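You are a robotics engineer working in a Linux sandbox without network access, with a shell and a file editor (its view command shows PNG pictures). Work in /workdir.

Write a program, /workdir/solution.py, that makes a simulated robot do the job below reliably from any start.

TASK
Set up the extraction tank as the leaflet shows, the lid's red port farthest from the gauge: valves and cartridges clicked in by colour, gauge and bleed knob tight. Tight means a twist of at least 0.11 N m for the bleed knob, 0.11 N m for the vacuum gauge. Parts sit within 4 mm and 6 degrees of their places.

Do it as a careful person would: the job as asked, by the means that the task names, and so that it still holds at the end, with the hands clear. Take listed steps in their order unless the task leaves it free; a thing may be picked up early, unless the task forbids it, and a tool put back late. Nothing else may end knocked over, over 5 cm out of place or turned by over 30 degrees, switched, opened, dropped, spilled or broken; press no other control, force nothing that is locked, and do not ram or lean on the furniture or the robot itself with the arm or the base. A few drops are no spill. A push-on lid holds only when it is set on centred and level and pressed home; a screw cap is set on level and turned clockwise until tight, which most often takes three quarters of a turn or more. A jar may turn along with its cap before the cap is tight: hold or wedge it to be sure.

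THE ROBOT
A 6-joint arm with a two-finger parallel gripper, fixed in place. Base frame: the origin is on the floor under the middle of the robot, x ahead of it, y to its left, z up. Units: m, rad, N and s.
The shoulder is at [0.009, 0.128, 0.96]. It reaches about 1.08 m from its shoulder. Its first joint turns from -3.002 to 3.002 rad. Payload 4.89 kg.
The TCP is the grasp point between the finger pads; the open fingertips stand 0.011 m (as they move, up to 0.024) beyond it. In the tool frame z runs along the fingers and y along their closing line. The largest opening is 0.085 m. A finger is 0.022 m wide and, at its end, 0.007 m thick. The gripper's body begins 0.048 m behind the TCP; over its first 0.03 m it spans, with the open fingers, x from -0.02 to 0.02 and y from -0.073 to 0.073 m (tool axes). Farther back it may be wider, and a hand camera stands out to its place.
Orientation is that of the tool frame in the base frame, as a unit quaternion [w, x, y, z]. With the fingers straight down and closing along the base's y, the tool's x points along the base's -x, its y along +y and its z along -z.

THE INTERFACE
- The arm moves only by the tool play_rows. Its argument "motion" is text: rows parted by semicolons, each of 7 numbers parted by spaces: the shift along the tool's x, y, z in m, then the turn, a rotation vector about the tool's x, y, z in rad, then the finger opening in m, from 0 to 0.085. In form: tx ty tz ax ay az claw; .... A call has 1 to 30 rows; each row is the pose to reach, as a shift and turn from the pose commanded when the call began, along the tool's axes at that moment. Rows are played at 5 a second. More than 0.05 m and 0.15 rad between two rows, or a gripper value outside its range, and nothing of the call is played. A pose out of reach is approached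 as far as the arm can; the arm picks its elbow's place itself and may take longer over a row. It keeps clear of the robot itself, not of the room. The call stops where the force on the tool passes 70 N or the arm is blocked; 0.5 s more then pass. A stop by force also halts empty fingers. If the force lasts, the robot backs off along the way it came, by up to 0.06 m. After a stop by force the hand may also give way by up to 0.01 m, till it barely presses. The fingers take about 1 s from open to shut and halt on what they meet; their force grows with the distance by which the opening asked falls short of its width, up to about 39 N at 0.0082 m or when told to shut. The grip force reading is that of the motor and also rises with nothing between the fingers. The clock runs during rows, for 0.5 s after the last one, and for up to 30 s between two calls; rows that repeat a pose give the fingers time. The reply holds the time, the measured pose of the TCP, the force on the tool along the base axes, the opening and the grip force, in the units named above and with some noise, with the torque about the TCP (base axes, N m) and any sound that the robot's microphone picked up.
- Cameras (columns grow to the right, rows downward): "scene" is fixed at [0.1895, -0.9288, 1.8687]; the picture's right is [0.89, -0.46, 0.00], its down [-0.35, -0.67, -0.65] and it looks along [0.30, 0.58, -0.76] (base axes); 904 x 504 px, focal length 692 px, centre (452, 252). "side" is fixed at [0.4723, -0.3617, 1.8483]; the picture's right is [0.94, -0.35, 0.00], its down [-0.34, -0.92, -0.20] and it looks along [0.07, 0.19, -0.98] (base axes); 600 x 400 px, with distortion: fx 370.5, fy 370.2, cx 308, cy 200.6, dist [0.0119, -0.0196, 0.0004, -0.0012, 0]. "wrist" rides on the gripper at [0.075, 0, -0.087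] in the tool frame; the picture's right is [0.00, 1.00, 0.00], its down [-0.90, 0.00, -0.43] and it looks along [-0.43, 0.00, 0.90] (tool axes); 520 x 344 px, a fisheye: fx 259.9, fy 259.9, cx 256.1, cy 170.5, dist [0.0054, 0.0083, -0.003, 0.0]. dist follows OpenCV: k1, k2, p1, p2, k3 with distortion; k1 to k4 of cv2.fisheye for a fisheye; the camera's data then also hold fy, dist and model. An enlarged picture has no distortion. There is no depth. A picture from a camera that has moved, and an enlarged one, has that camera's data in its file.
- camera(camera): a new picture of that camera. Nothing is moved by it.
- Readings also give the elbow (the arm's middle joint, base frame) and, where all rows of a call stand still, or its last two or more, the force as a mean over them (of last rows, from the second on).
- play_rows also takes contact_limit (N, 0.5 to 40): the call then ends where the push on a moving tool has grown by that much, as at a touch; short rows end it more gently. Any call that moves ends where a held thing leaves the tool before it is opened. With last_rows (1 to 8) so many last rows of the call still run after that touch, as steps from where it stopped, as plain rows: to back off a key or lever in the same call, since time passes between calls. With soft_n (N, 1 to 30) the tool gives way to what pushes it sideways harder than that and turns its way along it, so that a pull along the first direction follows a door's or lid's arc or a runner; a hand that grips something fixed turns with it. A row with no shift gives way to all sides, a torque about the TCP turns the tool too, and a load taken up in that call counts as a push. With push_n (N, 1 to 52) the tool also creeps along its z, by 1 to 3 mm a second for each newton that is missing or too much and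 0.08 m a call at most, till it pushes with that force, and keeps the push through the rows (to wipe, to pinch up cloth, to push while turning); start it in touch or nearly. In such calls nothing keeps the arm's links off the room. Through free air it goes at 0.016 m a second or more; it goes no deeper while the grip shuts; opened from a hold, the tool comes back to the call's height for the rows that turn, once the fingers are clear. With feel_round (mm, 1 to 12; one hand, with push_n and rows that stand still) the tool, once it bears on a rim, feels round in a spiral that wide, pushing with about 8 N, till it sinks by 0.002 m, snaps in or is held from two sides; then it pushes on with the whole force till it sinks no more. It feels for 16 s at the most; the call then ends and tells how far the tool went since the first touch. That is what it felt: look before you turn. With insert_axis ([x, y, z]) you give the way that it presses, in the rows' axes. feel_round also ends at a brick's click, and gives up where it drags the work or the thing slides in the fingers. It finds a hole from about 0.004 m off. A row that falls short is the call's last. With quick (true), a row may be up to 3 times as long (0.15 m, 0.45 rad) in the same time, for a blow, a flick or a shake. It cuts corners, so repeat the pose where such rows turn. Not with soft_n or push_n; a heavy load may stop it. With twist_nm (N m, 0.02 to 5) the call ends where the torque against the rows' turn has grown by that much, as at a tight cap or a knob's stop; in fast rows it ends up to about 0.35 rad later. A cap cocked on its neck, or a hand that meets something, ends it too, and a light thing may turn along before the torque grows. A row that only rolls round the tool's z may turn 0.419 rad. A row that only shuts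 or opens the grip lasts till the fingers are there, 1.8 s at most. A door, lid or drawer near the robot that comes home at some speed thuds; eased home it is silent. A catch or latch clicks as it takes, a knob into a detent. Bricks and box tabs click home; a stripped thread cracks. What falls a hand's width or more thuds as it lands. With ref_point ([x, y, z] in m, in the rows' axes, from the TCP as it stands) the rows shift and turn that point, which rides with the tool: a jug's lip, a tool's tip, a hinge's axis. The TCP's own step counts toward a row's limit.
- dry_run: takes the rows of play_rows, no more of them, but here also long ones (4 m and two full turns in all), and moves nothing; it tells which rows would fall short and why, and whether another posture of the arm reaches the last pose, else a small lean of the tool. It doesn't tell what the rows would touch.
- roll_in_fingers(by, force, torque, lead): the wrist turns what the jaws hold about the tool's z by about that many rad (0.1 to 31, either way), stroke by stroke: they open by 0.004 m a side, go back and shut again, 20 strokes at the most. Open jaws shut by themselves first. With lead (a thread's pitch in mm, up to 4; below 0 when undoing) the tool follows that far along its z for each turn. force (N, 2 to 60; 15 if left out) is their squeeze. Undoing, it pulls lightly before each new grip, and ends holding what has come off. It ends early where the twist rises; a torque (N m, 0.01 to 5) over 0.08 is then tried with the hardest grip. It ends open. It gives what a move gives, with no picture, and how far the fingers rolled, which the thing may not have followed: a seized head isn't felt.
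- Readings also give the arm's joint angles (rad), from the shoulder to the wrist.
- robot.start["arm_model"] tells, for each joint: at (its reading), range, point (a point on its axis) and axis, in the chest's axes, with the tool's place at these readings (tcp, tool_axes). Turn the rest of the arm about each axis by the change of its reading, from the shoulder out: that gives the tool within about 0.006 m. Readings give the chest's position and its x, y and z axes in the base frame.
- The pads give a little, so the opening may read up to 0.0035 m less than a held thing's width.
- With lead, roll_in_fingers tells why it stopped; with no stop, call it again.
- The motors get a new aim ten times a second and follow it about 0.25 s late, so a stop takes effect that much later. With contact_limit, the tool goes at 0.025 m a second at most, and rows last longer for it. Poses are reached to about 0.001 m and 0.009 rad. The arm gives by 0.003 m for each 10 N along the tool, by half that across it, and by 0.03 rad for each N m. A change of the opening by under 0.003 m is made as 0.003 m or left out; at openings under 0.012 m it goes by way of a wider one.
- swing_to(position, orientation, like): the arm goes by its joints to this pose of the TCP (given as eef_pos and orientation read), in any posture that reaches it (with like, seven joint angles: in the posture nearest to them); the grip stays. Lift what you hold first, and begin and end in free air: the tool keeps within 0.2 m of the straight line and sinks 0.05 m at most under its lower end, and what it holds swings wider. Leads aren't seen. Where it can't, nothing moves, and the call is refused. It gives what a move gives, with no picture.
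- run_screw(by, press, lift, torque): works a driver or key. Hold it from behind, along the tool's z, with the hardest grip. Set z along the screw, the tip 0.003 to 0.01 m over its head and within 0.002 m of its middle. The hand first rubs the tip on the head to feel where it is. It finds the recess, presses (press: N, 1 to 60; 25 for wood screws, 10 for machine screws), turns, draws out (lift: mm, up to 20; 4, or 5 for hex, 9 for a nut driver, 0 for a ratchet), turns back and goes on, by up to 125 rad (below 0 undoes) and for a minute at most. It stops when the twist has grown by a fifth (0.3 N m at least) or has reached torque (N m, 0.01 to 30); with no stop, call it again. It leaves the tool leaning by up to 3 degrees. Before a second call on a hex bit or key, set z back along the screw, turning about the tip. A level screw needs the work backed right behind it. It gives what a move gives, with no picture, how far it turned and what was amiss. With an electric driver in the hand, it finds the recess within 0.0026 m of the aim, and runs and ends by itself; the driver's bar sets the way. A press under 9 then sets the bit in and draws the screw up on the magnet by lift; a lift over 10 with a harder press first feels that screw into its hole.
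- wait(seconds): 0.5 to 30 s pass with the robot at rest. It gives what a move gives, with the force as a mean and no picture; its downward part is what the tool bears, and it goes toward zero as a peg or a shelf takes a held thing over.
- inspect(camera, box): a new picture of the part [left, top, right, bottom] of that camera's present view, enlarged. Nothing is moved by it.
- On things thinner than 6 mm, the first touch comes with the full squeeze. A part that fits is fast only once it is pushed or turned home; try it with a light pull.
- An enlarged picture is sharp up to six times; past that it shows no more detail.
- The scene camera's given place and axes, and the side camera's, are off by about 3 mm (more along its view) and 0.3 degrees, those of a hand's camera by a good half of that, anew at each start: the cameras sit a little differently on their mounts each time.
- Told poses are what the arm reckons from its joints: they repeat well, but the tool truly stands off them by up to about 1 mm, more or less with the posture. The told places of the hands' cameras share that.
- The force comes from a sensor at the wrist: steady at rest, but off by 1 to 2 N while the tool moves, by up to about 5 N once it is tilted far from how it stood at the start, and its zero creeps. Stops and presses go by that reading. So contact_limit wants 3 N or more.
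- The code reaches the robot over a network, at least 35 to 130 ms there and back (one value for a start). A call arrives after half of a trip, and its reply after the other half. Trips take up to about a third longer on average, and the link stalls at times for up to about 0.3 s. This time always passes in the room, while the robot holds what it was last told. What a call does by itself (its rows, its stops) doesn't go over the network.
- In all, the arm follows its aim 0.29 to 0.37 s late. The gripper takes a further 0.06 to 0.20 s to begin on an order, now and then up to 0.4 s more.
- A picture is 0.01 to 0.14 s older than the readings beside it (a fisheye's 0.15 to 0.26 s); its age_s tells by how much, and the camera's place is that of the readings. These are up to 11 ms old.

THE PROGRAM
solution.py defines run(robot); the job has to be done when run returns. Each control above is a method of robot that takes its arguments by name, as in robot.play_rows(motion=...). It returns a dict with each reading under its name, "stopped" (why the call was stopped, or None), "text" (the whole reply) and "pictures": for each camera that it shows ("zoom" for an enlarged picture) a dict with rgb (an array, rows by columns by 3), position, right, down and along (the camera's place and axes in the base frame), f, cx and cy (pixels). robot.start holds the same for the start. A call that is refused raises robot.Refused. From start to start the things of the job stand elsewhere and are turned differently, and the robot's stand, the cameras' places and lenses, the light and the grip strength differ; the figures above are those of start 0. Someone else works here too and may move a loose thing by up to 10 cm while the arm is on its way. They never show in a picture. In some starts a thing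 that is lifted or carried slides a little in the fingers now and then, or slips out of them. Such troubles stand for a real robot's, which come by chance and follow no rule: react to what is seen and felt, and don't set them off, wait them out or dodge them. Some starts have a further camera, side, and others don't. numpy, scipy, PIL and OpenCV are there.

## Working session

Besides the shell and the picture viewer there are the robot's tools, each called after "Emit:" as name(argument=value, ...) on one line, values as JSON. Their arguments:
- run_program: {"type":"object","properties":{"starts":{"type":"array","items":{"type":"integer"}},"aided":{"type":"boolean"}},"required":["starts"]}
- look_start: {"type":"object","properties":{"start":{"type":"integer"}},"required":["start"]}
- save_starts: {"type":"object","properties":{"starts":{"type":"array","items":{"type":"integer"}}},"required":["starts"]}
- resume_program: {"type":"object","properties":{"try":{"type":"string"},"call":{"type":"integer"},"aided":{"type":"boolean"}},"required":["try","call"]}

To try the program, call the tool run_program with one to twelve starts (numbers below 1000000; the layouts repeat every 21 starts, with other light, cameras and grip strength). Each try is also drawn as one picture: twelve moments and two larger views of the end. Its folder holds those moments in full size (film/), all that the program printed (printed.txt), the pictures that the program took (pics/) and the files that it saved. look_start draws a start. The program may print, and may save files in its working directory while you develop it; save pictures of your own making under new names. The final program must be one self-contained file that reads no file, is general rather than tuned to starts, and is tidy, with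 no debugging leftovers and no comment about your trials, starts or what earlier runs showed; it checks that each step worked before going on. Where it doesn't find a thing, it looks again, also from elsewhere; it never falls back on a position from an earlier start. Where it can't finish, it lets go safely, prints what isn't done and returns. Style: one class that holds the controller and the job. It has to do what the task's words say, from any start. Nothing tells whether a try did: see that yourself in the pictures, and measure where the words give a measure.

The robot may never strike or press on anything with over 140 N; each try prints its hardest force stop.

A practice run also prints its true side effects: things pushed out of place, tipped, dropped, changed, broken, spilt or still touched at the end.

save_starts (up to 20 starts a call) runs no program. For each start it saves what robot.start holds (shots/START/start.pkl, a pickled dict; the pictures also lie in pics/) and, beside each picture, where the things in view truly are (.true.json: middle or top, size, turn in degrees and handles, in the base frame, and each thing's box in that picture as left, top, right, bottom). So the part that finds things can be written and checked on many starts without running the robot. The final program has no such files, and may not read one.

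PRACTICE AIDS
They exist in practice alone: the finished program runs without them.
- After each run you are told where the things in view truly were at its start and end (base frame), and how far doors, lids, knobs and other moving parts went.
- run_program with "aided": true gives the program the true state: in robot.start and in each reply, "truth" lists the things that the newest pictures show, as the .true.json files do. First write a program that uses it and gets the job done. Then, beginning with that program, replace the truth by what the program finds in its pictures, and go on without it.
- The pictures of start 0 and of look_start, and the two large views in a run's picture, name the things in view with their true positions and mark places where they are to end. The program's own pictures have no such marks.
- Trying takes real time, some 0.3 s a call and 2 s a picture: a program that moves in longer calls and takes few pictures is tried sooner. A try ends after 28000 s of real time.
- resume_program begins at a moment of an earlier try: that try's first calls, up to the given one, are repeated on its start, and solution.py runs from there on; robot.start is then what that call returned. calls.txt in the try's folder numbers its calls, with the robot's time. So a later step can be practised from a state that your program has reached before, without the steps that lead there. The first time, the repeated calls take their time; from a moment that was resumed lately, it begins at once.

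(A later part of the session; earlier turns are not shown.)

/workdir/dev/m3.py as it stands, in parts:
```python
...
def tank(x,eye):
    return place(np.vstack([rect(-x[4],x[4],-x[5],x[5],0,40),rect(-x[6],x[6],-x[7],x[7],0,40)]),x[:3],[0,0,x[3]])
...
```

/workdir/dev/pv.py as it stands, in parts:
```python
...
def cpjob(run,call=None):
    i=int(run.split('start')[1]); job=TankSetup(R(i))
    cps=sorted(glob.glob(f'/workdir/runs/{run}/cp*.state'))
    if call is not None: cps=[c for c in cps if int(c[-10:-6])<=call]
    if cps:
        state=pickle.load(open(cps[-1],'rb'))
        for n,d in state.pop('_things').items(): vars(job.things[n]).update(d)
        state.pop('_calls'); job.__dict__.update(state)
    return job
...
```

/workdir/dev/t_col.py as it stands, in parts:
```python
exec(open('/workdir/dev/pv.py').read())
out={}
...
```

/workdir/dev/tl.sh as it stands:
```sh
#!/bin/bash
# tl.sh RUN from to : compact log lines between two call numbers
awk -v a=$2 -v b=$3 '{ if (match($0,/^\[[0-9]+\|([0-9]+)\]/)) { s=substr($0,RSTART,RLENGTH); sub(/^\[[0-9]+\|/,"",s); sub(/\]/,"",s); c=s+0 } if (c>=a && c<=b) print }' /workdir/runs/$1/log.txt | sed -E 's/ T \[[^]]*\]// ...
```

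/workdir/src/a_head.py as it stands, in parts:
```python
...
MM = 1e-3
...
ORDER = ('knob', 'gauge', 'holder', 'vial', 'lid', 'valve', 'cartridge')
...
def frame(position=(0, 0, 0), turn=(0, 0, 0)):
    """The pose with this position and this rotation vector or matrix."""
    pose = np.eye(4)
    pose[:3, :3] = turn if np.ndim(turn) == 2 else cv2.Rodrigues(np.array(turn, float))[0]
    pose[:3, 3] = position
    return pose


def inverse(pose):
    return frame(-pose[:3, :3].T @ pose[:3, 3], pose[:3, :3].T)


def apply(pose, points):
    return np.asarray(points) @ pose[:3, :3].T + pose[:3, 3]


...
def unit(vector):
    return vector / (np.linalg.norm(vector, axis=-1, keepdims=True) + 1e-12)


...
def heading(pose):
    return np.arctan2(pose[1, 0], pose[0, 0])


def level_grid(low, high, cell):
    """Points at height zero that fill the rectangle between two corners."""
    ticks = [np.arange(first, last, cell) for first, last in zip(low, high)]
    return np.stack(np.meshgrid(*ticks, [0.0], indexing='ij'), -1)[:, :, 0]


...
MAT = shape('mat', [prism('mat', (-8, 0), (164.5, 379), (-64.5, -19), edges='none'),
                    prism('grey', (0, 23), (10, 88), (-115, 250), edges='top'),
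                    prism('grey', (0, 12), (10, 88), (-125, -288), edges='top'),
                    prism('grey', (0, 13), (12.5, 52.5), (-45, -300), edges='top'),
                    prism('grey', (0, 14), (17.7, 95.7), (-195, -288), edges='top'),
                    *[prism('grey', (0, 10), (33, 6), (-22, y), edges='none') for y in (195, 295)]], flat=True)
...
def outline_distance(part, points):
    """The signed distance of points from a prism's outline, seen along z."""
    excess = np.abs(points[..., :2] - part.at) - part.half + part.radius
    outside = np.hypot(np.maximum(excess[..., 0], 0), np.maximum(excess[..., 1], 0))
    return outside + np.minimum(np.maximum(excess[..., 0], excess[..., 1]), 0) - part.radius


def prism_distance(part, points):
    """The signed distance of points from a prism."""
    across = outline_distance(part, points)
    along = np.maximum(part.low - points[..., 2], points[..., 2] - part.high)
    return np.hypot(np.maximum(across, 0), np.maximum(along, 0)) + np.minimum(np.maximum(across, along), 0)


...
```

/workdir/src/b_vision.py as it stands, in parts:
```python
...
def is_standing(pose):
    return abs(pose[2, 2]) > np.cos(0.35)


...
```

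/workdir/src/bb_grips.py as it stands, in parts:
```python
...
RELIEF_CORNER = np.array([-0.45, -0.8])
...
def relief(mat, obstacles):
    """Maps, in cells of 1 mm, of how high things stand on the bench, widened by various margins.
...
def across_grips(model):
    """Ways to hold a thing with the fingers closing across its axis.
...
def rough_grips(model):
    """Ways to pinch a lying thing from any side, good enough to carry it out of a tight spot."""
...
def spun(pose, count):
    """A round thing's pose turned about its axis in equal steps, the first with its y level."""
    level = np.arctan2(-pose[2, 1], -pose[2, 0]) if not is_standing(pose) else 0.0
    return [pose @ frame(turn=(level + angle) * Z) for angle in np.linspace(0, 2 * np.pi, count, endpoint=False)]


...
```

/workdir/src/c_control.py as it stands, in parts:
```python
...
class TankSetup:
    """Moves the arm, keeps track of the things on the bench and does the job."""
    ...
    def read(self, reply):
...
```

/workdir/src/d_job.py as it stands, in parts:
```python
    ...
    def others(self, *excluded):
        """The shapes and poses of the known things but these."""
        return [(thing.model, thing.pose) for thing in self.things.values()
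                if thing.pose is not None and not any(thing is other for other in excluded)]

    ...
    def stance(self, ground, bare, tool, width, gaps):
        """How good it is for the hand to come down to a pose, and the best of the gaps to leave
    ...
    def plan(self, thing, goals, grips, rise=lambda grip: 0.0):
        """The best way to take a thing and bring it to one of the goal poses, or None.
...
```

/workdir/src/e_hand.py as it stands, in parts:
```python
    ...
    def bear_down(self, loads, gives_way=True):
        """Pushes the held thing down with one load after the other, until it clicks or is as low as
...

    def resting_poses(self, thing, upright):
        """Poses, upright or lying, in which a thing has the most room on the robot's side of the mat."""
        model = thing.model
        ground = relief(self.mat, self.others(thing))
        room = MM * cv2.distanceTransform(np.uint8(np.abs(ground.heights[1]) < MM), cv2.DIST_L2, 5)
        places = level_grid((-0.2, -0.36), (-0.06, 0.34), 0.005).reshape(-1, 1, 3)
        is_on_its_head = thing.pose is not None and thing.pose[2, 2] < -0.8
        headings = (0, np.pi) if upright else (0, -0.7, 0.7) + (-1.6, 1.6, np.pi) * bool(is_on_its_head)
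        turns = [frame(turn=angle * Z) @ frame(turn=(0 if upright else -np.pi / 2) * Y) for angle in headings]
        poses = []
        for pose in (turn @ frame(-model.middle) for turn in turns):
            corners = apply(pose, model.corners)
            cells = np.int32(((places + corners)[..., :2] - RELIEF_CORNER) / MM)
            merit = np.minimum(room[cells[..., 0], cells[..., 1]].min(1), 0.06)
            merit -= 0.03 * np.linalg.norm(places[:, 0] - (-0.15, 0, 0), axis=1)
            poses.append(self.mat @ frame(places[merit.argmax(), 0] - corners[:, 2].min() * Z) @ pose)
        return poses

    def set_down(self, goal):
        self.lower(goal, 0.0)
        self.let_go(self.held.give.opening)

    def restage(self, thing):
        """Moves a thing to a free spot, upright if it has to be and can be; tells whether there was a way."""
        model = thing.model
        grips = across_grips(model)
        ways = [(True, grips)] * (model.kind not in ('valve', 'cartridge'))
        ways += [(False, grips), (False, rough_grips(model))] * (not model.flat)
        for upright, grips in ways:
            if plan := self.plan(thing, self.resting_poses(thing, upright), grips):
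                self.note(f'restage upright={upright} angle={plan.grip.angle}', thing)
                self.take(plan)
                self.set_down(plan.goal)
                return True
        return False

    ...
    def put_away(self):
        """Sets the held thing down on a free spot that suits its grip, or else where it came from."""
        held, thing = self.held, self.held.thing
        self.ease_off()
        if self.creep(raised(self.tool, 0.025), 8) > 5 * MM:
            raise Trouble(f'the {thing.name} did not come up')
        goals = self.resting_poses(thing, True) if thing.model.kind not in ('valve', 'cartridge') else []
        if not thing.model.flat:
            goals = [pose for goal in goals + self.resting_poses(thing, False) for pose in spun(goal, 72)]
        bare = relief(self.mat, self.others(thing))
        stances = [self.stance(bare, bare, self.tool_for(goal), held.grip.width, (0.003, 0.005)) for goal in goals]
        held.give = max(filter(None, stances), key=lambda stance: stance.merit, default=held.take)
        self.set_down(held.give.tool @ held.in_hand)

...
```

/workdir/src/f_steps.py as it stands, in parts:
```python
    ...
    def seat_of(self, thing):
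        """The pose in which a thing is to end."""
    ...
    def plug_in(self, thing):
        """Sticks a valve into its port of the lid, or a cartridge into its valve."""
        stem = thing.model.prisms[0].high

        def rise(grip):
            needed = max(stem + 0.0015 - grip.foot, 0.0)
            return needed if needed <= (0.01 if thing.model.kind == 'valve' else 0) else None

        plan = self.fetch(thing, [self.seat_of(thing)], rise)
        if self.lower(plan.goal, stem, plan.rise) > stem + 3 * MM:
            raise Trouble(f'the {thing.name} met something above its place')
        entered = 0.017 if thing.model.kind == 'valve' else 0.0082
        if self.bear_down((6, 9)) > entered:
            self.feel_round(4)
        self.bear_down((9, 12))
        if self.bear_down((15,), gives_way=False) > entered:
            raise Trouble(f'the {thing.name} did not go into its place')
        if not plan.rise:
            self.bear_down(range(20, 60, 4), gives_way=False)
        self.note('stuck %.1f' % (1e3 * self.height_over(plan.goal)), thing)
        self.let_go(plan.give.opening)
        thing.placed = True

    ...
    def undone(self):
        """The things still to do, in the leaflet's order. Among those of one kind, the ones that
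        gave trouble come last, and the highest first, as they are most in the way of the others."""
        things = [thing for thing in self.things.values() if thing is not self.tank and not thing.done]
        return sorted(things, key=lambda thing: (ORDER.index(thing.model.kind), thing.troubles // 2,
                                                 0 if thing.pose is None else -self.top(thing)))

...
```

```bash
cd /workdir && dev/tl.sh 027_start9 640 900 'mouth|checkpoint|follow|closed|late' | head -70; echo; dev/tl.sh 027_start12 770 840 'mouth|checkpoint|follow' | head -30
```

```text
[1321|650] in hand blue valve at [641.5 99.2 773.7] tilt 90.2 q 0.62 moved [0. -0. 0.] [0. 0. 0.] | err [-0.5 -0.8 1.7] tilt 88 (53)
[1327|655] lowered -0.0 blue valve tcp [643. 104. 775.3] w 37.2 F [-0.2 0. 0.1] touch
[1345|667] examine blue valve at [644.2 105.6 758.8] tilt 94.9 q 0.85 | err [-0.8 -0.4 1.8] tilt 94 (54)
[1345|667] plan angle=-60 firm=4.8 foot=16.0 rise=5.5 merit=8.0 open=34.7 blue valve tcp [675.1 -5.2 913.5] w 47.6 F [-0.9 0.2 0.1] 
[1377|680] in hand blue valve at [790.6 28.2 871.8] tilt 0.9 q 0.66 moved [-0.2 -0.8 -0.3] [0.2 0.7 0.] | err [0.6 -0.8 0.8] tilt 3 (56)
[1385|686] lowered 19.1 blue valve tcp [801.6 11.9 876.4] w 16.0 F [2.2 -2.7 -2.] touch
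[1389|689] bear 6 h 19.1 dF [-0.2 -0.8 3.3] blue valve tcp [801.6 11.8 876.3] w 16.0 F [2.4 -2.6 0.8] 
[1391|691] bear 9 h 18.8 dF [0. -0.7 6.1] blue valve tcp [801.5 11.6 876.] w 16.0 F [2.6 -2.6 3.6] 
 call 692 play_rows: the tool went since the first touch: [0.0, -0.0015, -0.0064] / stopped in row 8: it sank and bears again, or is held from two sides; the commanded pose is now the measur
[1400|695] bear 9 h 12.2 dF [0. 0.1 5.6] blue valve tcp [801.6 10.2 869.6] w 16.0 F [2.6 -1.8 3.1] 
[1402|697] bear 12 h 11.9 dF [1.5 -0.7 7.4] blue valve tcp [801.4 10.2 869.3] w 16.0 F [4.1 -2.6 4.9] 
[1406|700] bear 15 h 11.3 dF [1. -2.4 9.7] blue valve tcp [801.6 10.3 868.7] w 16.0 F [3.6 -4.3 7.2] 
[1406|700] stuck 11.3 blue valve tcp [801.6 10.3 868.7] w 16.0 F [3.6 -4.3 7.2] 
[1421|706] press touch -4.0 blue valve tcp [791.3 28.1 875.6] w 0.0 F [0.3 0.1 0.4] 
[1421|706] TROUBLE the blue valve does not stand in its place tcp [791.3 28.1 875.6] w 0.0 F [0.3 0.1 0.4] 
[1444|722] examine blue valve at [779.4 47.5 848.2] tilt 93.6 q 0.78 | err [-0.6 -0.5 1.2] tilt 93 (58)
[1444|722] restage upright=False angle=None blue valve tcp [817.5 -79.8 968.3] w 0.0 F [-0.6 0.2 0.1] 
[1471|735] in hand blue valve at [642. 99.1 772.8] tilt 90.0 q 0.77 moved [-0. 0. -0.] [0. 0. 0.] | err [0. -0.9 0.8] tilt 90 (60)
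[1478|740] lowered -0.6 blue valve tcp [641.1 99.1 775.] w 35.6 F [-0.3 0.4 -0.1] touch
[1495|752] examine blue valve at [640.1 99.5 758.3] tilt 95.1 q 0.85 | err [-0.9 -0.5 1.3] tilt 94 (61)
[1495|752] plan angle=-53 firm=5.0 foot=13.6 rise=7.9 merit=7.9 open=34.7 blue valve tcp [675.6 -5.4 912.4] w 46.0 F [-0.6 0.2 -0.] 
[1521|762] in hand blue valve at [789.5 27.2 872.5] tilt 1.0 q 0.76 moved [-0.3 -0.7 -0.3] [0. 1.1 0.] | err [0.5 -0.8 0.5] tilt 2 (63)
[1529|768] lowered 13.2 blue valve tcp [800.7 12.2 869.8] w 16.8 F [1.3 -2.3 -1.2] touch
[1533|771] bear 6 h 13.2 dF [1. -1.1 3.1] blue valve tcp [800.4 12.2 869.8] w 16.8 F [2.8 -2.9 0.3] 
[1535|773] bear 9 h 13.0 dF [1.4 -1. 5.] blue valve tcp [800. 12.3 869.6] w 16.8 F [3.3 -2.9 2.3] 
[1539|776] bear 9 h 12.6 dF [-0.8 -1.6 6.] blue valve tcp [800.3 12.3 869.2] w 16.8 F [1.1 -3.4 3.2] 
[1541|778] bear 12 h 12.2 dF [1.3 -0.8 7.7] blue valve tcp [799.9 12. 868.8] w 16.8 F [3.2 -2.7 4.9] 
[1545|781] bear 15 h 11.6 dF [0.4 -2.2 10.1] blue valve tcp [800.1 12.1 868.2] w 16.8 F [2.3 -4. 7.3] 
[1545|781] stuck 11.6 blue valve tcp [800.1 12.1 868.2] w 16.8 F [2.3 -4. 7.3] 
[1564|791] press touch -4.6 blue valve tcp [791. 27.1 875.] w 0.0 F [-0.5 0.5 0.4] 
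[1564|791] TROUBLE the blue valve does not stand in its place tcp [791. 27.1 875.] w 0.0 F [-0.5 0.5 0.4] 
[1589|807] examine red valve at [644.5 303.9 758.8] tilt 95.1 q 0.88 | err [-0.5 -0.1 1.8] tilt 94 (65)
[1589|807] restage upright=False angle=None red valve tcp [711.3 216.5 918.9] w 0.0 F [-0.5 0.5 -0.1] 
[1620|820] in hand red valve at [642. 99.2 772.6] tilt 90.2 q 0.79 moved [-0. 0. -0.] [0. 0. 0.] | err [0. -0.8 1.6] tilt 88 (67)
[1626|825] lowered -0.2 red valve tcp [639.9 102.1 775.2] w 35.6 F [0.3 0.2 0.2] touch
[1644|837] examine red valve at [640.3 100.1 758.1] tilt 94.6 q 0.84 | err [-0.7 0.1 1.1] tilt 94 (68)
[1644|837] plan angle=-45 firm=5.0 foot=13.5 rise=8.0 merit=7.7 open=34.7 red valve tcp [675.7 -4.6 919.7] w 46.8 F [-0.6 0. -0.2] 
[1672|847] in hand red valve at [791.8 172. 871.9] tilt 0.9 q 0.80 moved [-0.4 -0.2 -0.3] [-0. 0.7 0.] | err [-0.2 0. -0.1] tilt 2 (70)
[1679|852] lowered 12.2 red valve tcp [797.5 189.4 870.7] w 16.8 F [-1.1 1.4 3.3] touch
[1683|855] bear 6 h 12.5 dF [-0.7 0.1 2.4] red valve tcp [797.5 189.4 871.] w 16.8 F [-1.6 1.5 4.7] 
[1686|857] bear 9 h 11.8 dF [1. 1.5 4.6] red valve tcp [797.3 189.2 870.3] w 16.8 F [0.1 3. 6.8] 
[1690|860] bear 9 h 11.6 dF [0.6 1.7 6.1] red valve tcp [797.4 189.4 870.1] w 16.8 F [-0.2 3.2 8.4] 
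[1692|862] bear 12 h 11.0 dF [0.3 1.6 7.5] red valve tcp [797.4 189.3 869.5] w 16.8 F [-0.6 3.1 9.8] 
[1696|865] bear 15 h 7.4 dF [0.5 0.7 3.] red valve tcp [797.5 189.1 865.9] w 16.8 F [-0.3 2.2 5.2] 
[1696|865] stuck 7.4 red valve tcp [797.5 189.1 865.9] w 16.8 F [-0.3 2.2 5.2] 
[1714|876] press touch 4.7 red valve tcp [792.3 172. 884.3] w 0.0 F [-0.5 -0.1 0.5] touch
[1716|877] press 2 4.4 red valve tcp [792.7 171.7 884.] w 0.0 F [-2.2 -0.1 11.9] 
[1718|878] press 5 3.3 red valve tcp [792.5 171.9 882.9] w 0.0 F [-3.1 -0.2 16.8] 
 call 879 play_rows: heard: snap
[1720|879] press 8 -1.1 red valve tcp [792.3 171.8 878.5] w 0.0 F [-2.6 -1.2 13.] heard: snap
[1744|895] examine blue valve at [770.6 58.7 848.6] tilt 93.9 q 0.77 | err [-0.4 -0.3 1.6] tilt 94 (72)
[1744|895] plan angle=-45 firm=5.0 foot=13.5 rise=8.0 merit=8.1 open=34.7 blue valve tcp [815.8 -78.5 968.2] w 0.0 F [-1.1 -0.1 -0.2] 

[1548|770] press 5 3.9 red valve tcp [647.4 -543.4 883.1] w 0.0 F [-1.8 0.6 15.] 
[1550|771] press 8 3.0 red valve tcp [647.5 -543.5 882.2] w 0.0 F [-2.1 1.2 19.] 
 call 772 play_rows: heard: snap
[1552|772] press 11 -1.4 red valve tcp [647.6 -543.4 877.8] w 0.0 F [-2.3 1.2 17.6] heard: snap
[1578|788] examine yellow valve at [771.9 -262.5 751.2] tilt 98.2 q 0.88 | err [-0.1 -0.5 1.2] tilt 99 (61)
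[1578|788] plan angle=-53 firm=5.0 foot=13.6 rise=7.9 merit=6.6 open=34.7 yellow valve tcp [755.7 -370.9 911.9] w 0.0 F [-1.3 0.6 -0.4] 
[1590|791] late yellow valve at [772.4 -262.6 750.8] tilt 98.4 q 0.85 moved [0.4 -0.4 0.3] [0.1 0.1 0.] | err [0.4 -0.6 0.8] tilt 99 (62)
[1600|797] closed yellow valve tcp [788.1 -247.9 767.] w 16.4 F [-1.3 0.1 -0.4] 
 call 798 play_rows: stopped in row 9: the held thing left the tool; the commanded pose is now the measured one
[1603|798] TROUBLE the yellow valve is not between the fingers tcp [787.9 -247.7 791.6] w 0.0 F [-1.1 -0.3 -0.9] in row 9: the held thing left the tool; the commande 
[1632|815] examine yellow valve at [788.6 -273.3 750.8] tilt 95.0 q 0.84 | err [-0.4 -0.3 0.8] tilt 95 (64)
[1632|815] plan angle=45 firm=4.1 foot=17.5 rise=4.0 merit=5.8 open=24.7 yellow valve tcp [755.9 -371.3 912.4] w 12.9 F [-1.2 0.1 -0.1] 
[1643|818] late yellow valve at [788.7 -273.1 750.9] tilt 95.0 q 0.89 moved [-0.1 -0. 0.2] [0.1 -0. -0.] | err [-0.3 -0.1 0.9] tilt 95 (65)
[1653|824] closed yellow valve tcp [796.5 -248.5 766.7] w 16.4 F [-0.6 -1.4 -0.9] 
[1665|829] in hand yellow valve at [618. -571.9 871.3] tilt 0.6 q 0.52 moved [0.7 -0. -0.4] [-0. 0.3 -0.] | err [0. 0.1 0.3] tilt 1 (66)
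[1677|837] lowered 6.6 yellow valve tcp [624.4 -553.1 868.3] w 16.4 F [-1.6 -1.2 2.] 
[1680|840] bear 6 h 5.9 dF [-0.6 0.7 3.1] yellow valve tcp [624.3 -553.3 867.7] w 16.4 F [-1.3 -0.9 1.9] 
```

```bash
cd /workdir && cat dev/t_bear.py | head -30; python3 dev/t_bear.py '027_*' valve | cut -c1-200
```

```text
import re,sys,glob
for f in sorted(glob.glob(f'/workdir/runs/{sys.argv[1]}/log.txt')):
    cur=None
    for l in open(f):
        m=re.match(r'\[\d+\|(\d+)\] lowered ([-\d.]+) (\w+) (\w+)',l)
        if m:
            if cur and '/' in cur: print(cur)
            cur=f"{f.split('/')[-2][9:]}:{m[1]} {m[3][:3]} {m[2]} |" if m[4]==sys.argv[2] else None
            continue
        if cur is None: continue
        m=re.search(r'bear (\d+) h ([-\d.]+) dF \[([^\]]*)\]',l)
        if m: cur+=f" {m[2]}/{float(m[3].split()[2]):.0f}"
        if 'snap' in l and 'call' in l: cur+=' SNAP'
        m=re.search(r'first touch: (\[[^\]]*\])',l)
        if m: cur+=' FEEL'+str([round(x*1e3,1) for x in eval(m[1])])
        if 'TROUBLE' in l: cur+=' TROUBLE'
        m=re.search(r'press touch ([-\d.]+)',l)
        if m: cur+=f' T{m[1]}'
        m=re.search(r'at (\d+) N',l)
        if m and 'call' in l: cur+=f' STOP{m[1]}'
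    if cur and '/' in cur: print(cur)
10:503 red 12.4 | 12.4/4 12.0/5 11.6/7 11.0/9 6.7/4 4.8/10 3.9/16 2.9/22 2.5/25 SNAP -1.8/24 T-1.7
10:601 yel 18.9 | 18.9/2 18.9/7 FEEL[2.1, 1.8, -6.8] 11.9/5 11.3/7 7.8/3 T4.7 SNAP
10:697 gre 12.3 | 12.4/3 11.8/5 11.2/6 10.8/7 7.2/3 T4.8 SNAP
10:789 blu 11.7 | 11.9/3 11.3/5 10.9/6 10.5/7 7.4/3 T5.0 SNAP
12:557 gre 13.1 | 13.1/4 13.0/5 12.1/7 8.3/2 6.2/5 5.1/11 4.1/16 SNAP -0.5/14 T-1.3
12:652 blu 18.2 | 17.6/2 15.7/-0 14.3/2 12.9/4 11.5/6 T12.9 SNAP
12:743 red 13.5 | 13.6/2 12.5/3 12.0/4 11.1/8 7.8/3 T5.3 SNAP TROUBLE
12:837 yel 6.6 | 5.9/3 5.8/5 5.4/5 5.2/7 4.8/9 T5.2 SNAP
18:509 blu 4.6 | 4.6/5 4.6/7 4.5/7 4.2/10 3.6/12 SNAP -1.0/8 T-1.2
18:617 yel 12.2 | 12.3/3 12.0/5 11.7/5 11.1/7 7.9/3 T4.8 SNAP
18:704 red 12.2 | 12.2/3 12.1/5 11.8/6 11.6/7 7.9/6 T5.4 SNAP
18:796 gre 12.2 | 12.3/3 11.7/4 9.3/5 7.8/2 T4.6 SNAP
19:511 blu 12.7 | 12.7/3 11.9/6 11.7/7 11.1/8 6.7/4 4.9/10 3.8/16 3.2/21 SNAP -1.4/19 T-1.4
19:606 yel 10.8 | 10.8/2 10.1/6 9.9/6 9.4/7 5.9/3 T4.8 SNAP TROUBLE
19:718 gre 12.1 | 12.1/3 11.7/5 11.5/7 10.6/8 7.2/4 T5.0 SNAP
19:848 red 12.1 | 12.3/4 12.1/4 11.4/6 11.2/7 6.5/1 T5.4 SNAP STOP70
6:511 blu 4.3 | 4.3/4 4.3/6 4.3/8 3.9/9 3.0/12 SNAP -1.2/9 T-1.6
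6:599 yel 12.5 | 12.7/3 12.0/5 11.5/6 11.3/7 6.7/3 T4.5 SNAP
6:687 red 12.1 | 12.2/2 11.6/4 11.2/7 11.1/7 6.9/3 T4.9 SNAP
6:750 gre 17.8 | 17.7/2 17.4/6 FEEL[-0.5, 1.2, -5.6] 11.8/5 11.3/7 7.2/3 T5.0 SNAP
8:623 yel 6.1 | 6.1/4 6.1/6 5.9/7 5.5/9 4.7/12 SNAP -0.2/8 T-0.7
8:685 blu 18.0 | 18.0/4 18.0/7 FEEL[0.7, -1.5, -7.3] 10.6/6 7.3/3 4.9/5 3.5/11 2.5/15 SNAP -2.1/14 T-0.7
8:754 red 5.2 | 5.2/3 4.9/6 4.8/7 4.3/8 3.4/11 SNAP -0.9/8 T-1.0
8:847 gre 12.4 | 12.4/3 12.2/5 11.9/6 11.6/7 8.2/3 T4.9 SNAP
9:538 yel 5.4 | 5.4/4 5.3/7 5.3/7 5.0/9 4.4/12 3.6/16 SNAP -0.7/11 T-1.0
9:599 gre 10.4 | 9.5/-2 9.4/2 7.3/2 T4.6 SNAP
9:686 blu 19.1 | 19.1/3 18.8/6 FEEL[0.0, -1.5, -6.4] 12.2/6 11.9/7 11.3/10 T-4.0 TROUBLE
9:768 blu 13.2 | 13.2/3 13.0/5 12.6/6 12.2/8 11.6/10 T-4.6 TROUBLE
9:852 red 12.2 | 12.5/2 11.8/5 11.6/6 11.0/8 7.4/3 T4.7 SNAP
9:915 blu 13.4 | 13.4/3 12.9/4 12.5/7 12.2/7 11.6/10 T14.0 SNAP
```

```bash
cd /workdir && python3 dev/t_bear.py '027_*' cartridge | cut -c1-220
```

```text
10:851 red 7.2 | 7.5/4 6.9/6 6.9/6 6.1/9 6.0/9 4.5/12 4.2/16 3.9/19 SNAP -0.8/16 T-1.3
10:919 yel 6.8 | 6.8/2 6.4/5 6.3/6 6.0/7 4.8/9 3.8/14 3.4/16 SNAP -0.8/13 T-1.6
10:1013 gre 8.0 | 8.2/4 8.2/4 7.6/7 7.2/9 6.9/10 6.5/14 5.4/17 4.6/22 4.1/26 SNAP -0.1/22 T-1.6
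10:1084 blu 6.9 | 6.9/2 6.5/6 6.4/6 5.9/8 5.6/10 5.4/13 5.2/15 3.7/19 3.3/22 2.4/26 SNAP -1.8/24 T-1.3
12:899 yel 8.2 | 8.3/4 8.1/5 7.7/6 7.1/8 6.6/11 6.2/15 5.2/17 4.7/21 4.1/25 SNAP -0.5/21 T-1.1
12:967 blu 6.5 | 6.9/3 6.5/6 6.5/6 6.1/8 5.9/10 5.6/12 4.4/15 3.7/17 3.2/22 SNAP -1.1/18 T-1.3
12:1037 red 7.5 | 7.8/3 7.5/6 7.4/6 7.1/8 6.3/11 6.2/13 5.9/17 4.7/19 4.5/22 3.8/27 2.7/30 SNAP -2.6/27 T-0.8
12:1112 gre 8.5 | 8.3/4 8.4/4 FEEL[-0.7, 0.3, -1.8] 6.6/6 6.6/8 5.9/11 5.7/13 4.4/16 4.1/20 3.5/24 3.3/28 SNAP -1.5/25 T-1.6
18:855 yel 7.4 | 7.3/4 7.0/6 6.8/7 6.3/8 6.0/11 4.7/14 4.3/18 3.4/24 SNAP -0.6/18 T-1.5
18:951 red 7.2 | 7.4/4 7.0/4 6.4/7 6.4/7 5.2/9 4.8/13 3.6/17 SNAP -0.4/14 T-1.2
18:1047 blu 5.4 | 5.6/3 5.5/5 5.4/7 5.0/9 4.6/11 3.9/14 SNAP 0.1/11 T-1.4
18:1111 gre 7.3 | 7.3/4 7.0/4 6.6/6 6.1/7 5.7/9 5.9/12 5.4/15 4.0/17 3.6/22 3.0/26 SNAP -1.2/22 T-1.5
19:908 red 7.9 | 7.9/4 7.5/5 7.3/6 7.0/9 6.6/10 5.0/12 4.3/17 4.0/20 SNAP -0.1/19 T-1.2
19:976 gre 6.6 | 6.5/2 6.3/6 6.3/6 5.9/8 5.5/11 4.7/14 SNAP 0.8/10 T-1.3
19:1070 blu 7.5 | 7.6/2 7.2/6 6.9/8 6.6/9 6.4/10 5.9/14 4.8/16 4.3/22 3.8/26 SNAP -0.5/22 T-1.4
19:1140 yel 7.5 | 7.6/3 7.1/5 7.0/6 6.7/8 6.2/10 5.8/13 4.4/16 4.3/18 4.1/22 3.4/27 SNAP -1.1/23 T-1.5
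6:812 gre 6.3 | 6.5/3 6.5/5 6.3/7 5.8/9 5.6/9 4.6/13 SNAP 0.7/11 T-1.3
6:876 blu 7.7 | 7.8/3 7.0/6 6.9/6 6.5/8 6.1/10 5.5/13 5.3/17 4.1/19 3.8/22 3.3/28 2.6/30 SNAP -1.7/29 T-1.5
6:950 yel 6.5 | 6.6/4 6.3/5 5.8/6 5.5/7 5.4/9 4.0/12 3.8/15 2.9/20 2.6/22 SNAP -1.4/21 T-1.5
6:1050 red 7.0 | 6.9/4 6.5/6 6.5/6 6.1/7 5.5/10 5.1/13 3.9/15 3.4/20 3.0/23 2.7/26 SNAP -1.7/23 T-1.3
8:907 blu 7.0 | 7.5/4 6.7/6 6.4/7 6.0/8 5.7/11 4.4/13 3.9/16 2.9/21 SNAP -0.8/19 T-0.8
8:975 red 8.2 | 8.2/3 7.3/6 7.3/6 6.5/9 6.4/8 5.7/14 4.6/15 4.3/20 3.7/24 3.3/28 SNAP -1.0/25 T-1.2
8:1078 yel 8.8 | 8.9/4 8.9/6 FEEL[-1.4, -1.6, -2.7] 6.4/7 6.1/8 4.6/10 3.9/14 3.3/16 SNAP -0.2/13 T-0.6
8:1142 gre 6.5 | 6.5/4 6.3/5 6.0/6 6.0/9 5.6/10 4.1/12 3.7/15 SNAP -0.8/13 T-1.1
9:975 red 7.4 | 7.5/3 7.0/6 7.0/6 6.4/8 6.1/11 5.8/13 4.5/16 3.9/21 3.4/24 SNAP -0.5/20 T-0.9
9:1042 yel 7.4 | 7.3/3 6.9/5 6.6/6 6.0/10 5.7/12 4.5/12 4.0/18 3.3/22 SNAP -1.1/19 T-1.0
9:1142 gre 9.4 | 9.2/2 8.5/6 FEEL[-1.1, -0.5, -1.5] 7.1/7 6.7/9 6.4/12 5.2/14 4.7/18 3.9/22 3.4/24 2.7/30 SNAP -0.5/28 T0.4
9:1243 blu 5.9 | 5.8/3 5.8/5 5.9/7 5.6/9 5.0/11 4.6/14 SNAP 0.1/11 T-1.1
```

```bash
cd /workdir && grep -n "def oddness" -A 10 src/b_vision.py | head -14 && python3 - <<'EOF'
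p='src/f_steps.py'; s=open(p).read()
s=s.replace('''        if not plan.rise:
            self.bear_down(range(20, 60, 4), gives_way=False)
''','''        self.bear_down(range(19, 28 if plan.rise else 60, 4), gives_way=False)
''')
open(p,'w').write(s)
p='src/e_hand.py'; s=open(p).read()
old=s[s.index("    def resting_poses("):s.index("    def set_down(")]
new='''    def resting_poses(self, thing, upright, to_regrip=True):
        """For each way that a thing may point, upright or lying, its roomiest spot on the robot's side
        of the mat; to_regrip asks for spots from which the hand can take it by its top end."""
        model = thing.model
        ground = relief(self.mat, self.others(thing))
        room = MM * cv2.distanceTransform(np.uint8(np.abs(ground.heights[1]) < MM), cv2.DIST_L2, 5)
        places = level_grid((-0.2, -0.36), (-0.06, 0.34), 0.005).reshape(-1, 1, 3)
        grips = [max((grip for grip in across_grips(model) if np.isclose(grip.angle, angle)), key=lambda grip: grip.firmness)
                 for angle in ((0,) if upright else (np.pi / 4, -np.pi / 4))]
        poses = []
        for angle in np.linspace(0, 2 * np.pi, 2 if upright else 12, endpoint=False):
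            turned = frame(turn=angle * Z) @ frame(turn=(0 if upright else -np.pi / 2) * Y) @ frame(-model.middle)
            corners = apply(turned, model.corners)
            cells = np.int32(((places + corners)[..., :2] - RELIEF_CORNER) / MM)
            merit = np.minimum(room[cells[..., 0], cells[..., 1]].min(1), 0.06)
            merit -= 0.03 * np.linalg.norm(places[:, 0] - (-0.15, 0, 0), axis=1)
            while merit.max() > 0:
                place = places[merit.argmax(), 0]
                pose = self.mat @ frame(place - corners[:, 2].min() * Z) @ turned
                if not to_regrip or any(self.stance(ground, ground, spin @ grip.tool, grip.width, (0.006,))
                                        for grip in grips for spin in spun(pose, 12 if upright else 2)):
                    poses.append((merit.max(), pose))
                    break
                merit[np.linalg.norm(places[:, 0] - place, axis=1) < 0.03] = 0
        best = max((merit for merit, _ in poses), default=0)
        return [pose for merit, pose in poses if merit > 0.5 * best]

'''
s=s.replace(old,new)
old=s[s.index("        ways = [(True, grips)]"):s.index("                self.note(f'restage")]
new='''        ways = [(True, True, grips)] * (model.kind not in ('valve', 'cartridge'))
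        ways += [(False, to_regrip, choice) for to_regrip in (True, False) for choice in (grips, rough_grips(model))
                 if not model.flat]
        for upright, to_regrip, choice in ways:
            goals = self.resting_poses(thing, upright, to_regrip)
            if goals and (plan := self.plan(thing, goals, choice)):
'''
s=s.replace(old,new)
s=s.replace("goals = self.resting_poses(thing, True) if thing.model.kind","goals = self.resting_poses(thing, True, False) if thing.model.kind")
s=s.replace("goals + self.resting_poses(thing, False) for pose in spun(goal, 72)]","goals + self.resting_poses(thing, False, False) for pose in spun(goal, 72)]")
open(p,'w').write(s)
EOF
cat dev/t_plan.py | head -50; cat dev/t_rand.py | head -60
```

```text
385:def oddness(model, pose, region):
386-    """How much a pose speaks against itself: upside down, aslant, floating, or sunk into the bench or a stand."""
387-    mat, _, _, floor = region
388-    local = inverse(mat) @ pose
389-    corners, body = apply(local, model.corners), apply(local, model.anchor.corners)
390-    on_bench = np.min(corners[:, 2] - MAT.anchor.low * (outline_distance(MAT.anchor, corners) > -0.004))
391-    on_stand = 0 if is_standing(pose) else min(prism_distance(stand, body).min() for stand in MAT.prisms[1:])
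392-    return (0.12 * (pose[2, 2] < -0.94) + 0.06 * (0.5 < abs(pose[2, 2]) < 0.94) + 0.2 * ramp(on_stand, -0.002, -0.006)
393-            + 0.3 * ramp(on_bench, -0.003, -0.012) + 0.3 * ramp(corners[:, 2].min() - floor, 0.016, 0.04))
394-
395-
from views import *
import os
class R:
    def __init__(s,i): s.start=pickle.load(open(f'/workdir/shots/{i}/start.pkl','rb'))
def scene(i):
    job=TankSetup(R(i)); f=f'/workdir/dev/poses{i}.pkl'
    c,tank,mat=pickle.load(open(f'/workdir/dev/cal{i}.pkl','rb')); job.mat=mat; job.tank.pose=tank; job.tank.placed=True
    if not os.path.exists(f):
        _,vs=load(i)
        for v in vs: v.camera=v.told@c
        job.survey(vs[:12]); pickle.dump({n:t.pose for n,t in job.things.items()},open(f,'wb'))
    for n,p in pickle.load(open(f,'rb')).items(): job.things[n].pose=p
    return job
def show(i,th,p,t):
    d=np.degrees
    if p is None: print(i,th.name,'tilt',round(d(lean(th.pose))),'NO PLAN',round(t,1)); return
    print(i,th.name,'tilt',round(d(lean(th.pose))),'beta',round(d(p.grip.angle)),'firm %.1f'%p.grip.firmness,'take %.1f lean %d gap %.1f'%(p.take.merit,180-d(lean(p.take.tool)),(p.take.opening-p.grip.width)*500),'give %.1f lean %d'%(p.give.merit,180-d(lean(p.give.tool))),'rise %.1f'%(p.rise*1e3),'t %.1f'%t)
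if __name__=='__main__':
  for i in map(int,sys.argv[1:]):
    job=scene(i); T=job.tank.pose
    steps=[(n,[T@frame(np.array(p)*MM-0.005*Z)]) for n,p in TANK_PORTS.items()]
    steps+=[('vial holder',[T@frame(0.028*Z,a*Z) for a in (0,np.pi)])]
    steps+=[(f'vial {k+1}',[T@frame((0,y*MM,0.009))]) for k,y in enumerate(LID_PORTS.values())]
    steps+=[('lid',[T@frame(0.09*Z)])]
    steps+=[(f'{c} valve',[T@frame((0,y*MM,0.07))]) for c,y in LID_PORTS.items()]
    steps+=[(f'{c} cartridge',[T@frame((0,y*MM,0.097))]) for c,y in LID_PORTS.items()]
    for n,goals in steps:
        th=job.things[n]; t=time.time(); g=across_grips(th.model)
        rise=(lambda g: r if (r:=max(0.022-g.foot,0))<0.0101 else None) if 'valve' in n else (lambda g:0.0)
        if n in TANK_PORTS: g=[x for x in g if x.angle==0]
        p=job.plan(th,goals,g,rise); show(i,th,p,time.time()-t)
        th.pose=goals[0]; th.placed=True
exec(open('/workdir/dev/t_truth.py').read())
d=nload('021:51'); job=TankSetup(R(0)); job.mat=d.mat
job.tank.pose=d.tank; job.tank.placed=True
name=sys.argv[1]; th=job.things[name]; m=th.model
rng=np.random.default_rng(1)
surface = np.vstack([np.linspace(*np.split(part.corners, 2), 12).reshape(-1, 3) for part in m.prisms])
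obst=MAT.prisms[1:]+TANK.prisms
n=0; res={}
while n<int(sys.argv[2]):
    c=np.r_[rng.uniform(-0.23,0.08),rng.uniform(-0.39,0.35),m.grip[0]]
    pose=frame(c,rng.uniform(0,6.28)*Z)@frame(turn=np.pi/2*Y)@frame(-m.middle)
    P=apply(pose,surface); gap=min(prism_distance(o,P).min() for o in obst)
    if not 0.0002<gap<0.008 or (abs(c[0])<0.04 and abs(c[1])<0.1): continue
    n+=1; th.pose=job.mat@pose; t=time.time()
    goals=job.resting_poses(th,False)
    r='across' if job.plan(th,goals,across_grips(m)) else None
    if not r:
        p=job.plan(th,goals,rough_grips(m)); r='rough' if p else 'NONE'
        print(r,(c*1e3).round(),round(np.degrees(np.arctan2(pose[1,2],pose[0,2]))),round(gap*1e3,1),p and (round(p.grip.width*1e3),round(p.grip.firmness,1),round(p.take.merit,1)),round(time.time()-t,1))
    res[r]=res.get(r,0)+1
print(name,res)
```

```bash
cd /workdir && cat > dev/t_dry.py <<'EOF'
"""planning-only runs with one thing thrown somewhere: t_dry.py seed count [kinds]"""
exec(open('/workdir/dev/pv.py').read())
class Done(Exception): pass
def take(s,plan): s.held=plan; plan.thing.pose=None; s.trace.append(f"{plan.thing.name[:9]}@{'rough' if plan.grip.angle is None else round(np.degrees(plan.grip.angle))}")
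def set_down(s,goal): s.held.thing.pose=goal; s.held=None; s.trace[-1]+='>'+('up' if is_standing(goal) else 'lie')
def lower(s,*a): raise Done
TankSetup.take,TankSetup.set_down,TankSetup.lower=take,set_down,lower
TankSetup.locate=lambda s,t:None; TankSetup.examine=lambda s,t:True
runs={}
for r in sorted(glob.glob('/workdir/runs/02[6-9]_start*')):
    if glob.glob(r+'/cp*.state'): runs[r.split('start')[1]]=os.path.basename(r)
def surface(m): return np.vstack([np.linspace(*np.split(p.corners,2),8).reshape(-1,3) for p in m.prisms])
def trial(seed,kinds):
    rng=np.random.default_rng(seed)
    job=cpjob(list(runs.values())[rng.integers(len(runs))],70); job.trace=[]
    if any(t.pose is None for t in job.things.values()): return
    order=job.undone(); kind=kinds[rng.integers(len(kinds))]; c=[t for t in order if t.model.kind==kind]; th=c[rng.integers(len(c))]
    for t in order[:order.index(th) if False else [x is th for x in order].index(True)]: t.pose=job.seat_of(t); t.placed=t.done=True
    m=th.model; S=surface(m); old=apply(inverse(job.mat),apply(th.pose,m.middle))
    obst=[(MAT.prisms[1:],job.mat)]+[(mm.prisms,p) for mm,p in job.others(th)]
    how='up' if m.flat else rng.choice(['lie','lie','lie','up','down'] if kind in('knob','gauge','vial') else ['lie']*5+['down'])
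    while True:
        xy=old[:2]+rng.uniform(0.02,0.1)*unit(rng.normal(size=2))
        turn=frame(turn=rng.uniform(0,6.28)*Z)@frame(turn={'lie':np.pi/2,'up':0,'down':np.pi}[how]*Y)@frame(-m.middle)
        P=apply(turn,S)+np.r_[xy,0]
        if P[:,0].min()<-0.262 or P[:,0].max()>0.11: continue
        z=0 if (outline_distance(MAT.anchor,P)<0).any() else -0.008
        pose=job.mat@frame(np.r_[xy,z-P[:,2].min()])@turn; W=apply(pose,S)
        gap=min(prism_distance(p,apply(inverse(o),W)).min() for ps,o in obst for p in ps)
        tl=apply(inverse(job.tank.pose),W)
        if gap>0.002 and not ((abs(tl[:,0])<0.04)&(abs(tl[:,1])<0.1)).any(): break
    th.pose=pose; t0=time.time()
    place=job.start_thread if kind in('knob','gauge') else job.plug_in if kind in('valve','cartridge') else job.set_in
    try: place(th)
    except Done: res='ok'
    except Trouble as e: res='FAIL '+str(e)
    if res!='ok' or len(job.trace)>3 or '-v' in sys.argv: print(seed,th.name,how,(xy*1e3).round(),'gap',round(gap*1e3),' '.join(job.trace),res,round(time.time()-t0),flush=True)
    return job,th,res
if __name__=='__main__':
    kinds=sys.argv[3].split(',') if len(sys.argv)>3 and sys.argv[3]!='-v' else list(ORDER); n=0; t0=time.time()
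    for seed in range(int(sys.argv[1]),int(sys.argv[1])+int(sys.argv[2])):
        r=trial(seed,kinds); n+=bool(r and r[2]=='ok')
    print('ok',n,'time',round(time.time()-t0))
EOF
export OMP_NUM_THREADS=1 OPENBLAS_NUM_THREADS=1; (timeout 550 python3 dev/t_dry.py 0 20 knob,gauge -v > /tmp/o1 2>&1 &); timeout 550 python3 dev/t_dry.py 100 30 vial,valve,cartridge,lid,holder -v > /tmp/o2 2>&1; sleep 20; cat /tmp/o1 /tmp/o2 | cut -c1-170
```

```text
0 vacuum gauge lie [  10. -301.] gap 22 vacuum ga@60>up vacuum ga@0 ok 7
1 vacuum gauge up [ -71. -242.] gap 4 vacuum ga@0 ok 1
2 bleed knob lie [ -11. -327.] gap 5 bleed kno@rough>lie bleed kno@-45>up bleed kno@0 ok 16
3 bleed knob lie [ -88. -444.] gap 6 bleed kno@rough>lie bleed kno@53>up bleed kno@0 ok 16
4 vacuum gauge down [  43. -210.] gap 33 vacuum ga@120>lie vacuum ga@-60>up vacuum ga@0 ok 28
6 vacuum gauge lie [  28. -246.] gap 46 vacuum ga@53>up vacuum ga@0 ok 10
8 bleed knob lie [ -75. -404.] gap 36 bleed kno@-90>lie bleed kno@-45>up bleed kno@0 ok 14
9 vacuum gauge down [ -11. -201.] gap 2 vacuum ga@-150>lie vacuum ga@45>up vacuum ga@0 ok 23
10 vacuum gauge lie [  18. -319.] gap 34 vacuum ga@45>up vacuum ga@0 ok 16
11 bleed knob up [-104. -374.] gap 2 bleed kno@0 ok 1
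12 bleed knob down [ -57. -400.] gap 37 bleed kno@120>lie bleed kno@53>up bleed kno@0 ok 15
13 vacuum gauge down [ -14. -196.] gap 5 vacuum ga@135>lie vacuum ga@53>up vacuum ga@0 ok 27
14 vacuum gauge up [ -80. -169.] gap 6 vacuum ga@0 ok 1
15 vacuum gauge up [  19. -349.] gap 33 vacuum ga@0 ok 1
16 vacuum gauge down [  37. -222.] gap 38 vacuum ga@135>lie vacuum ga@53>up vacuum ga@0 ok 24
100 vial holder up [-131.  -19.] gap 20 vial hold@0 ok 2
101 vial holder up [-203.  198.] gap 45 vial hold@0 ok 1
102 vial 3 lie [-112. -130.] gap 33 vial 3@-45>up vial 3@0 ok 12
103 yellow valve lie [-141.  351.] gap 11 yellow va@75>lie yellow va@45 ok 5
105 lid up [-33. 218.] gap 2 lid@0 ok 1
106 vial holder up [-167.  238.] gap 7 vial hold@0 ok 1
108 vial holder up [-217.  211.] gap 60 vial hold@0 ok 1
109 green cartridge down [-223. -145.] gap 38 green car@135>lie green car@90>lie green car@90>lie green car@90>lie green car@90>lie FAIL the green cartridge could not be 
110 vial holder up [-218.  291.] gap 56 vial hold@0 ok 2
111 vial 3 lie [  76. -361.] gap 96 vial 3@rough>lie vial 3@53>up vial 3@0 ok 18
112 vial 1 down [-195. -521.] gap 127 vial 1@-135>lie vial 1@-53>up vial 1@0 ok 25
113 vial 1 lie [  22. -307.] gap 27 vial 1@90>lie vial 1@53>up vial 1@0 ok 11
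114 lid up [ 19. 318.] gap 6 lid@30>up lid@0 ok 4
115 lid up [-26. 229.] gap 8 lid@0 ok 1
116 vial 4 down [-215. -143.] gap 39 vial 4@135>lie vial 4@53>up vial 4@0 ok 22
117 vial holder up [-219.  168.] gap 38 vial hold@0 ok 1
118 vial holder up [-185.  150.] gap 12 vial hold@0 ok 1
119 vial holder up [-210.  217.] gap 44 vial hold@0 ok 1
120 vial holder up [-189.  220.] gap 3 vial hold@0 ok 2
121 lid up [-12. 232.] gap 8 lid@0 ok 1
122 vial holder up [-162.  385.] gap 15 vial hold@0 ok 2
123 lid up [ 51. 244.] gap 30 lid@-15 ok 1
124 lid up [  4. 265.] gap 8 lid@0 ok 1
125 vial holder up [-167.  228.] gap 16 vial hold@0 ok 1
126 vial 4 down [-123. -173.] gap 17 vial 4@135>lie vial 4@53>up vial 4@0 ok 20
127 vial 3 lie [   6. -343.] gap 9 vial 3@-53>up vial 3@0 ok 10
128 lid up [-48. 243.] gap 8 lid@0 ok 1
129 yellow valve lie [-150.  413.] gap 61 yellow va@-60 ok 1
ok 27 time 180
```

```bash
cd /workdir && cat > /tmp/t.py <<'EOF'
import sys; __name__='x'
exec(open('/workdir/dev/t_dry.py').read())
job,th,res=trial(109,'vial,valve,cartridge,lid,holder'.split(','))
print([t.name for t in job.things.values() if t.placed and t.model.kind=='cartridge'], job.tank.pose[:3,3], np.degrees(heading(job.tank.pose)))
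L=inverse(job.mat)@th.pose; print(L[:3,3],L[:3,2])
import collections
bare,taking=relief(job.mat,job.others(th)),relief(job.mat,job.others())
goal=job.seat_of(th); giving=relief(job.mat,job.others(th)+[(th.model,goal)])
res=collections.defaultdict(lambda:[0,0,0])
for g in across_grips(th.model):
    if g.foot<0.0105: continue
    a=round(np.degrees(g.angle))
    t=any(job.stance(taking,bare,p@g.tool,g.width,(0.0025,0.004,0.006,0.009)) for p in spun(th.pose,24))
    v=any(job.stance(giving,bare,p@g.tool,g.width,(0.003,0.005)) for p in spun(goal,24))
    res[a][0]+=t; res[a][1]+=v; res[a][2]+=t and v
print(dict(res))
for p in job.resting_poses(th,False): L=inverse(job.mat)@p; print(L[:3,3],L[:3,2])
EOF
python3 /tmp/t.py
```

```text
109 green cartridge down [-223. -145.] gap 38 green car@135>lie green car@90>lie green car@90>lie green car@90>lie green car@90>lie FAIL the green cartridge could not be taken 27
['red cartridge'] [0.84 0.15 0.75] 0.012779673327779266
[-0.15 -0.13  0.01] [ 0.87 -0.5  -0.  ]
{0: [0, 1, 0], 15: [0, 2, 0], -15: [0, 2, 0], 30: [0, 18, 0], -30: [0, 18, 0], 38: [0, 22, 0], -38: [0, 22, 0], 45: [0, 19, 0], -45: [0, 19, 0], 53: [0, 15, 0], -53: [0, 20, 0], 60: [0, 6, 0], -60: [0, 21, 0], -75: [0, 0, 0]}
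[-0.1   0.    0.01] [-1. -0.  0.]
[-0.1   0.02  0.01] [-0.87 -0.5   0.  ]
[-0.12  0.03  0.01] [-0.5  -0.87  0.  ]
[-0.15  0.04  0.01] [-0. -1.  0.]
[-0.17  0.03  0.01] [ 0.5  -0.87  0.  ]
[-0.15 -0.13  0.01] [ 0.87 -0.5   0.  ]
[-0.19  0.07  0.01] [0.87 0.5  0.  ]
[-0.17 -0.03  0.01] [0.5  0.87 0.  ]
[-0.15 -0.04  0.01] [0. 1. 0.]
[-0.12 -0.03  0.01] [-0.5   0.87  0.  ]
[-0.1  -0.02  0.01] [-0.87  0.5   0.  ]
```

```bash
cd /workdir && python3 - <<'EOF'
p='src/e_hand.py'; s=open(p).read()
s=s.replace('''        grips = [max((grip for grip in across_grips(model) if np.isclose(grip.angle, angle)), key=lambda grip: grip.firmness)
                 for angle in ((0,) if upright else (np.pi / 4, -np.pi / 4))]
''','''        grips = sorted(across_grips(model), key=lambda grip: -grip.firmness - 100 * grip.foot)
        grips = [next(grip for grip in grips if np.isclose(grip.angle, angle))
                 for angle in ((0,) if upright else (np.pi / 4, -np.pi / 4))]
''')
s=s.replace('''            goals = self.resting_poses(thing, upright, to_regrip)
''','''            goals = [goal for goal in self.resting_poses(thing, upright, to_regrip)
                     if goal[:3, 2] @ thing.pose[:3, 2] < 0.9 or np.linalg.norm(goal[:3, 3] - thing.pose[:3, 3]) > 0.03]
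''')
open(p,'w').write(s)
EOF
export OMP_NUM_THREADS=1 OPENBLAS_NUM_THREADS=1; (timeout 560 python3 dev/t_dry.py 200 70 valve,cartridge > /tmp/o1 2>&1 &); timeout 560 python3 dev/t_dry.py 300 45 vial,knob,gauge,cartridge > /tmp/o2 2>&1; sleep 5; cat /tmp/o1 /tmp/o2 | cut -c1-220
```

```text
242 red valve down [-180.  162.] gap 40 red valve@135>lie red valve@90>lie red valve@90>lie red valve@90>lie red valve@90>lie FAIL the red valve could not be taken 24
243 red valve down [-186.  273.] gap 52 red valve@135>lie red valve@90>lie red valve@90>lie red valve@90>lie red valve@90>lie FAIL the red valve could not be taken 24
258 red valve down [-194.   99.] gap 85 red valve@135>lie red valve@90>lie red valve@90>lie red valve@90>lie red valve@90>lie FAIL the red valve could not be taken 26
ok 53 time 293
301 bleed knob lie [ -74. -394.] gap 8 bleed kno@rough>lie bleed kno@-90>lie bleed kno@-90>lie bleed kno@-90>lie bleed kno@-90>lie FAIL the bleed knob could not be taken 45
304 vacuum gauge down [ -72. -231.] gap 2 vial 1@0>up vacuum ga@120>lie vacuum ga@45>up vacuum ga@0 ok 43
325 bleed knob lie [   6. -273.] gap 8 bleed kno@rough>lie bleed kno@-90>lie bleed kno@-90>lie bleed kno@-90>lie bleed kno@-90>lie FAIL the bleed knob could not be taken 45
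ok 37 time 497
```

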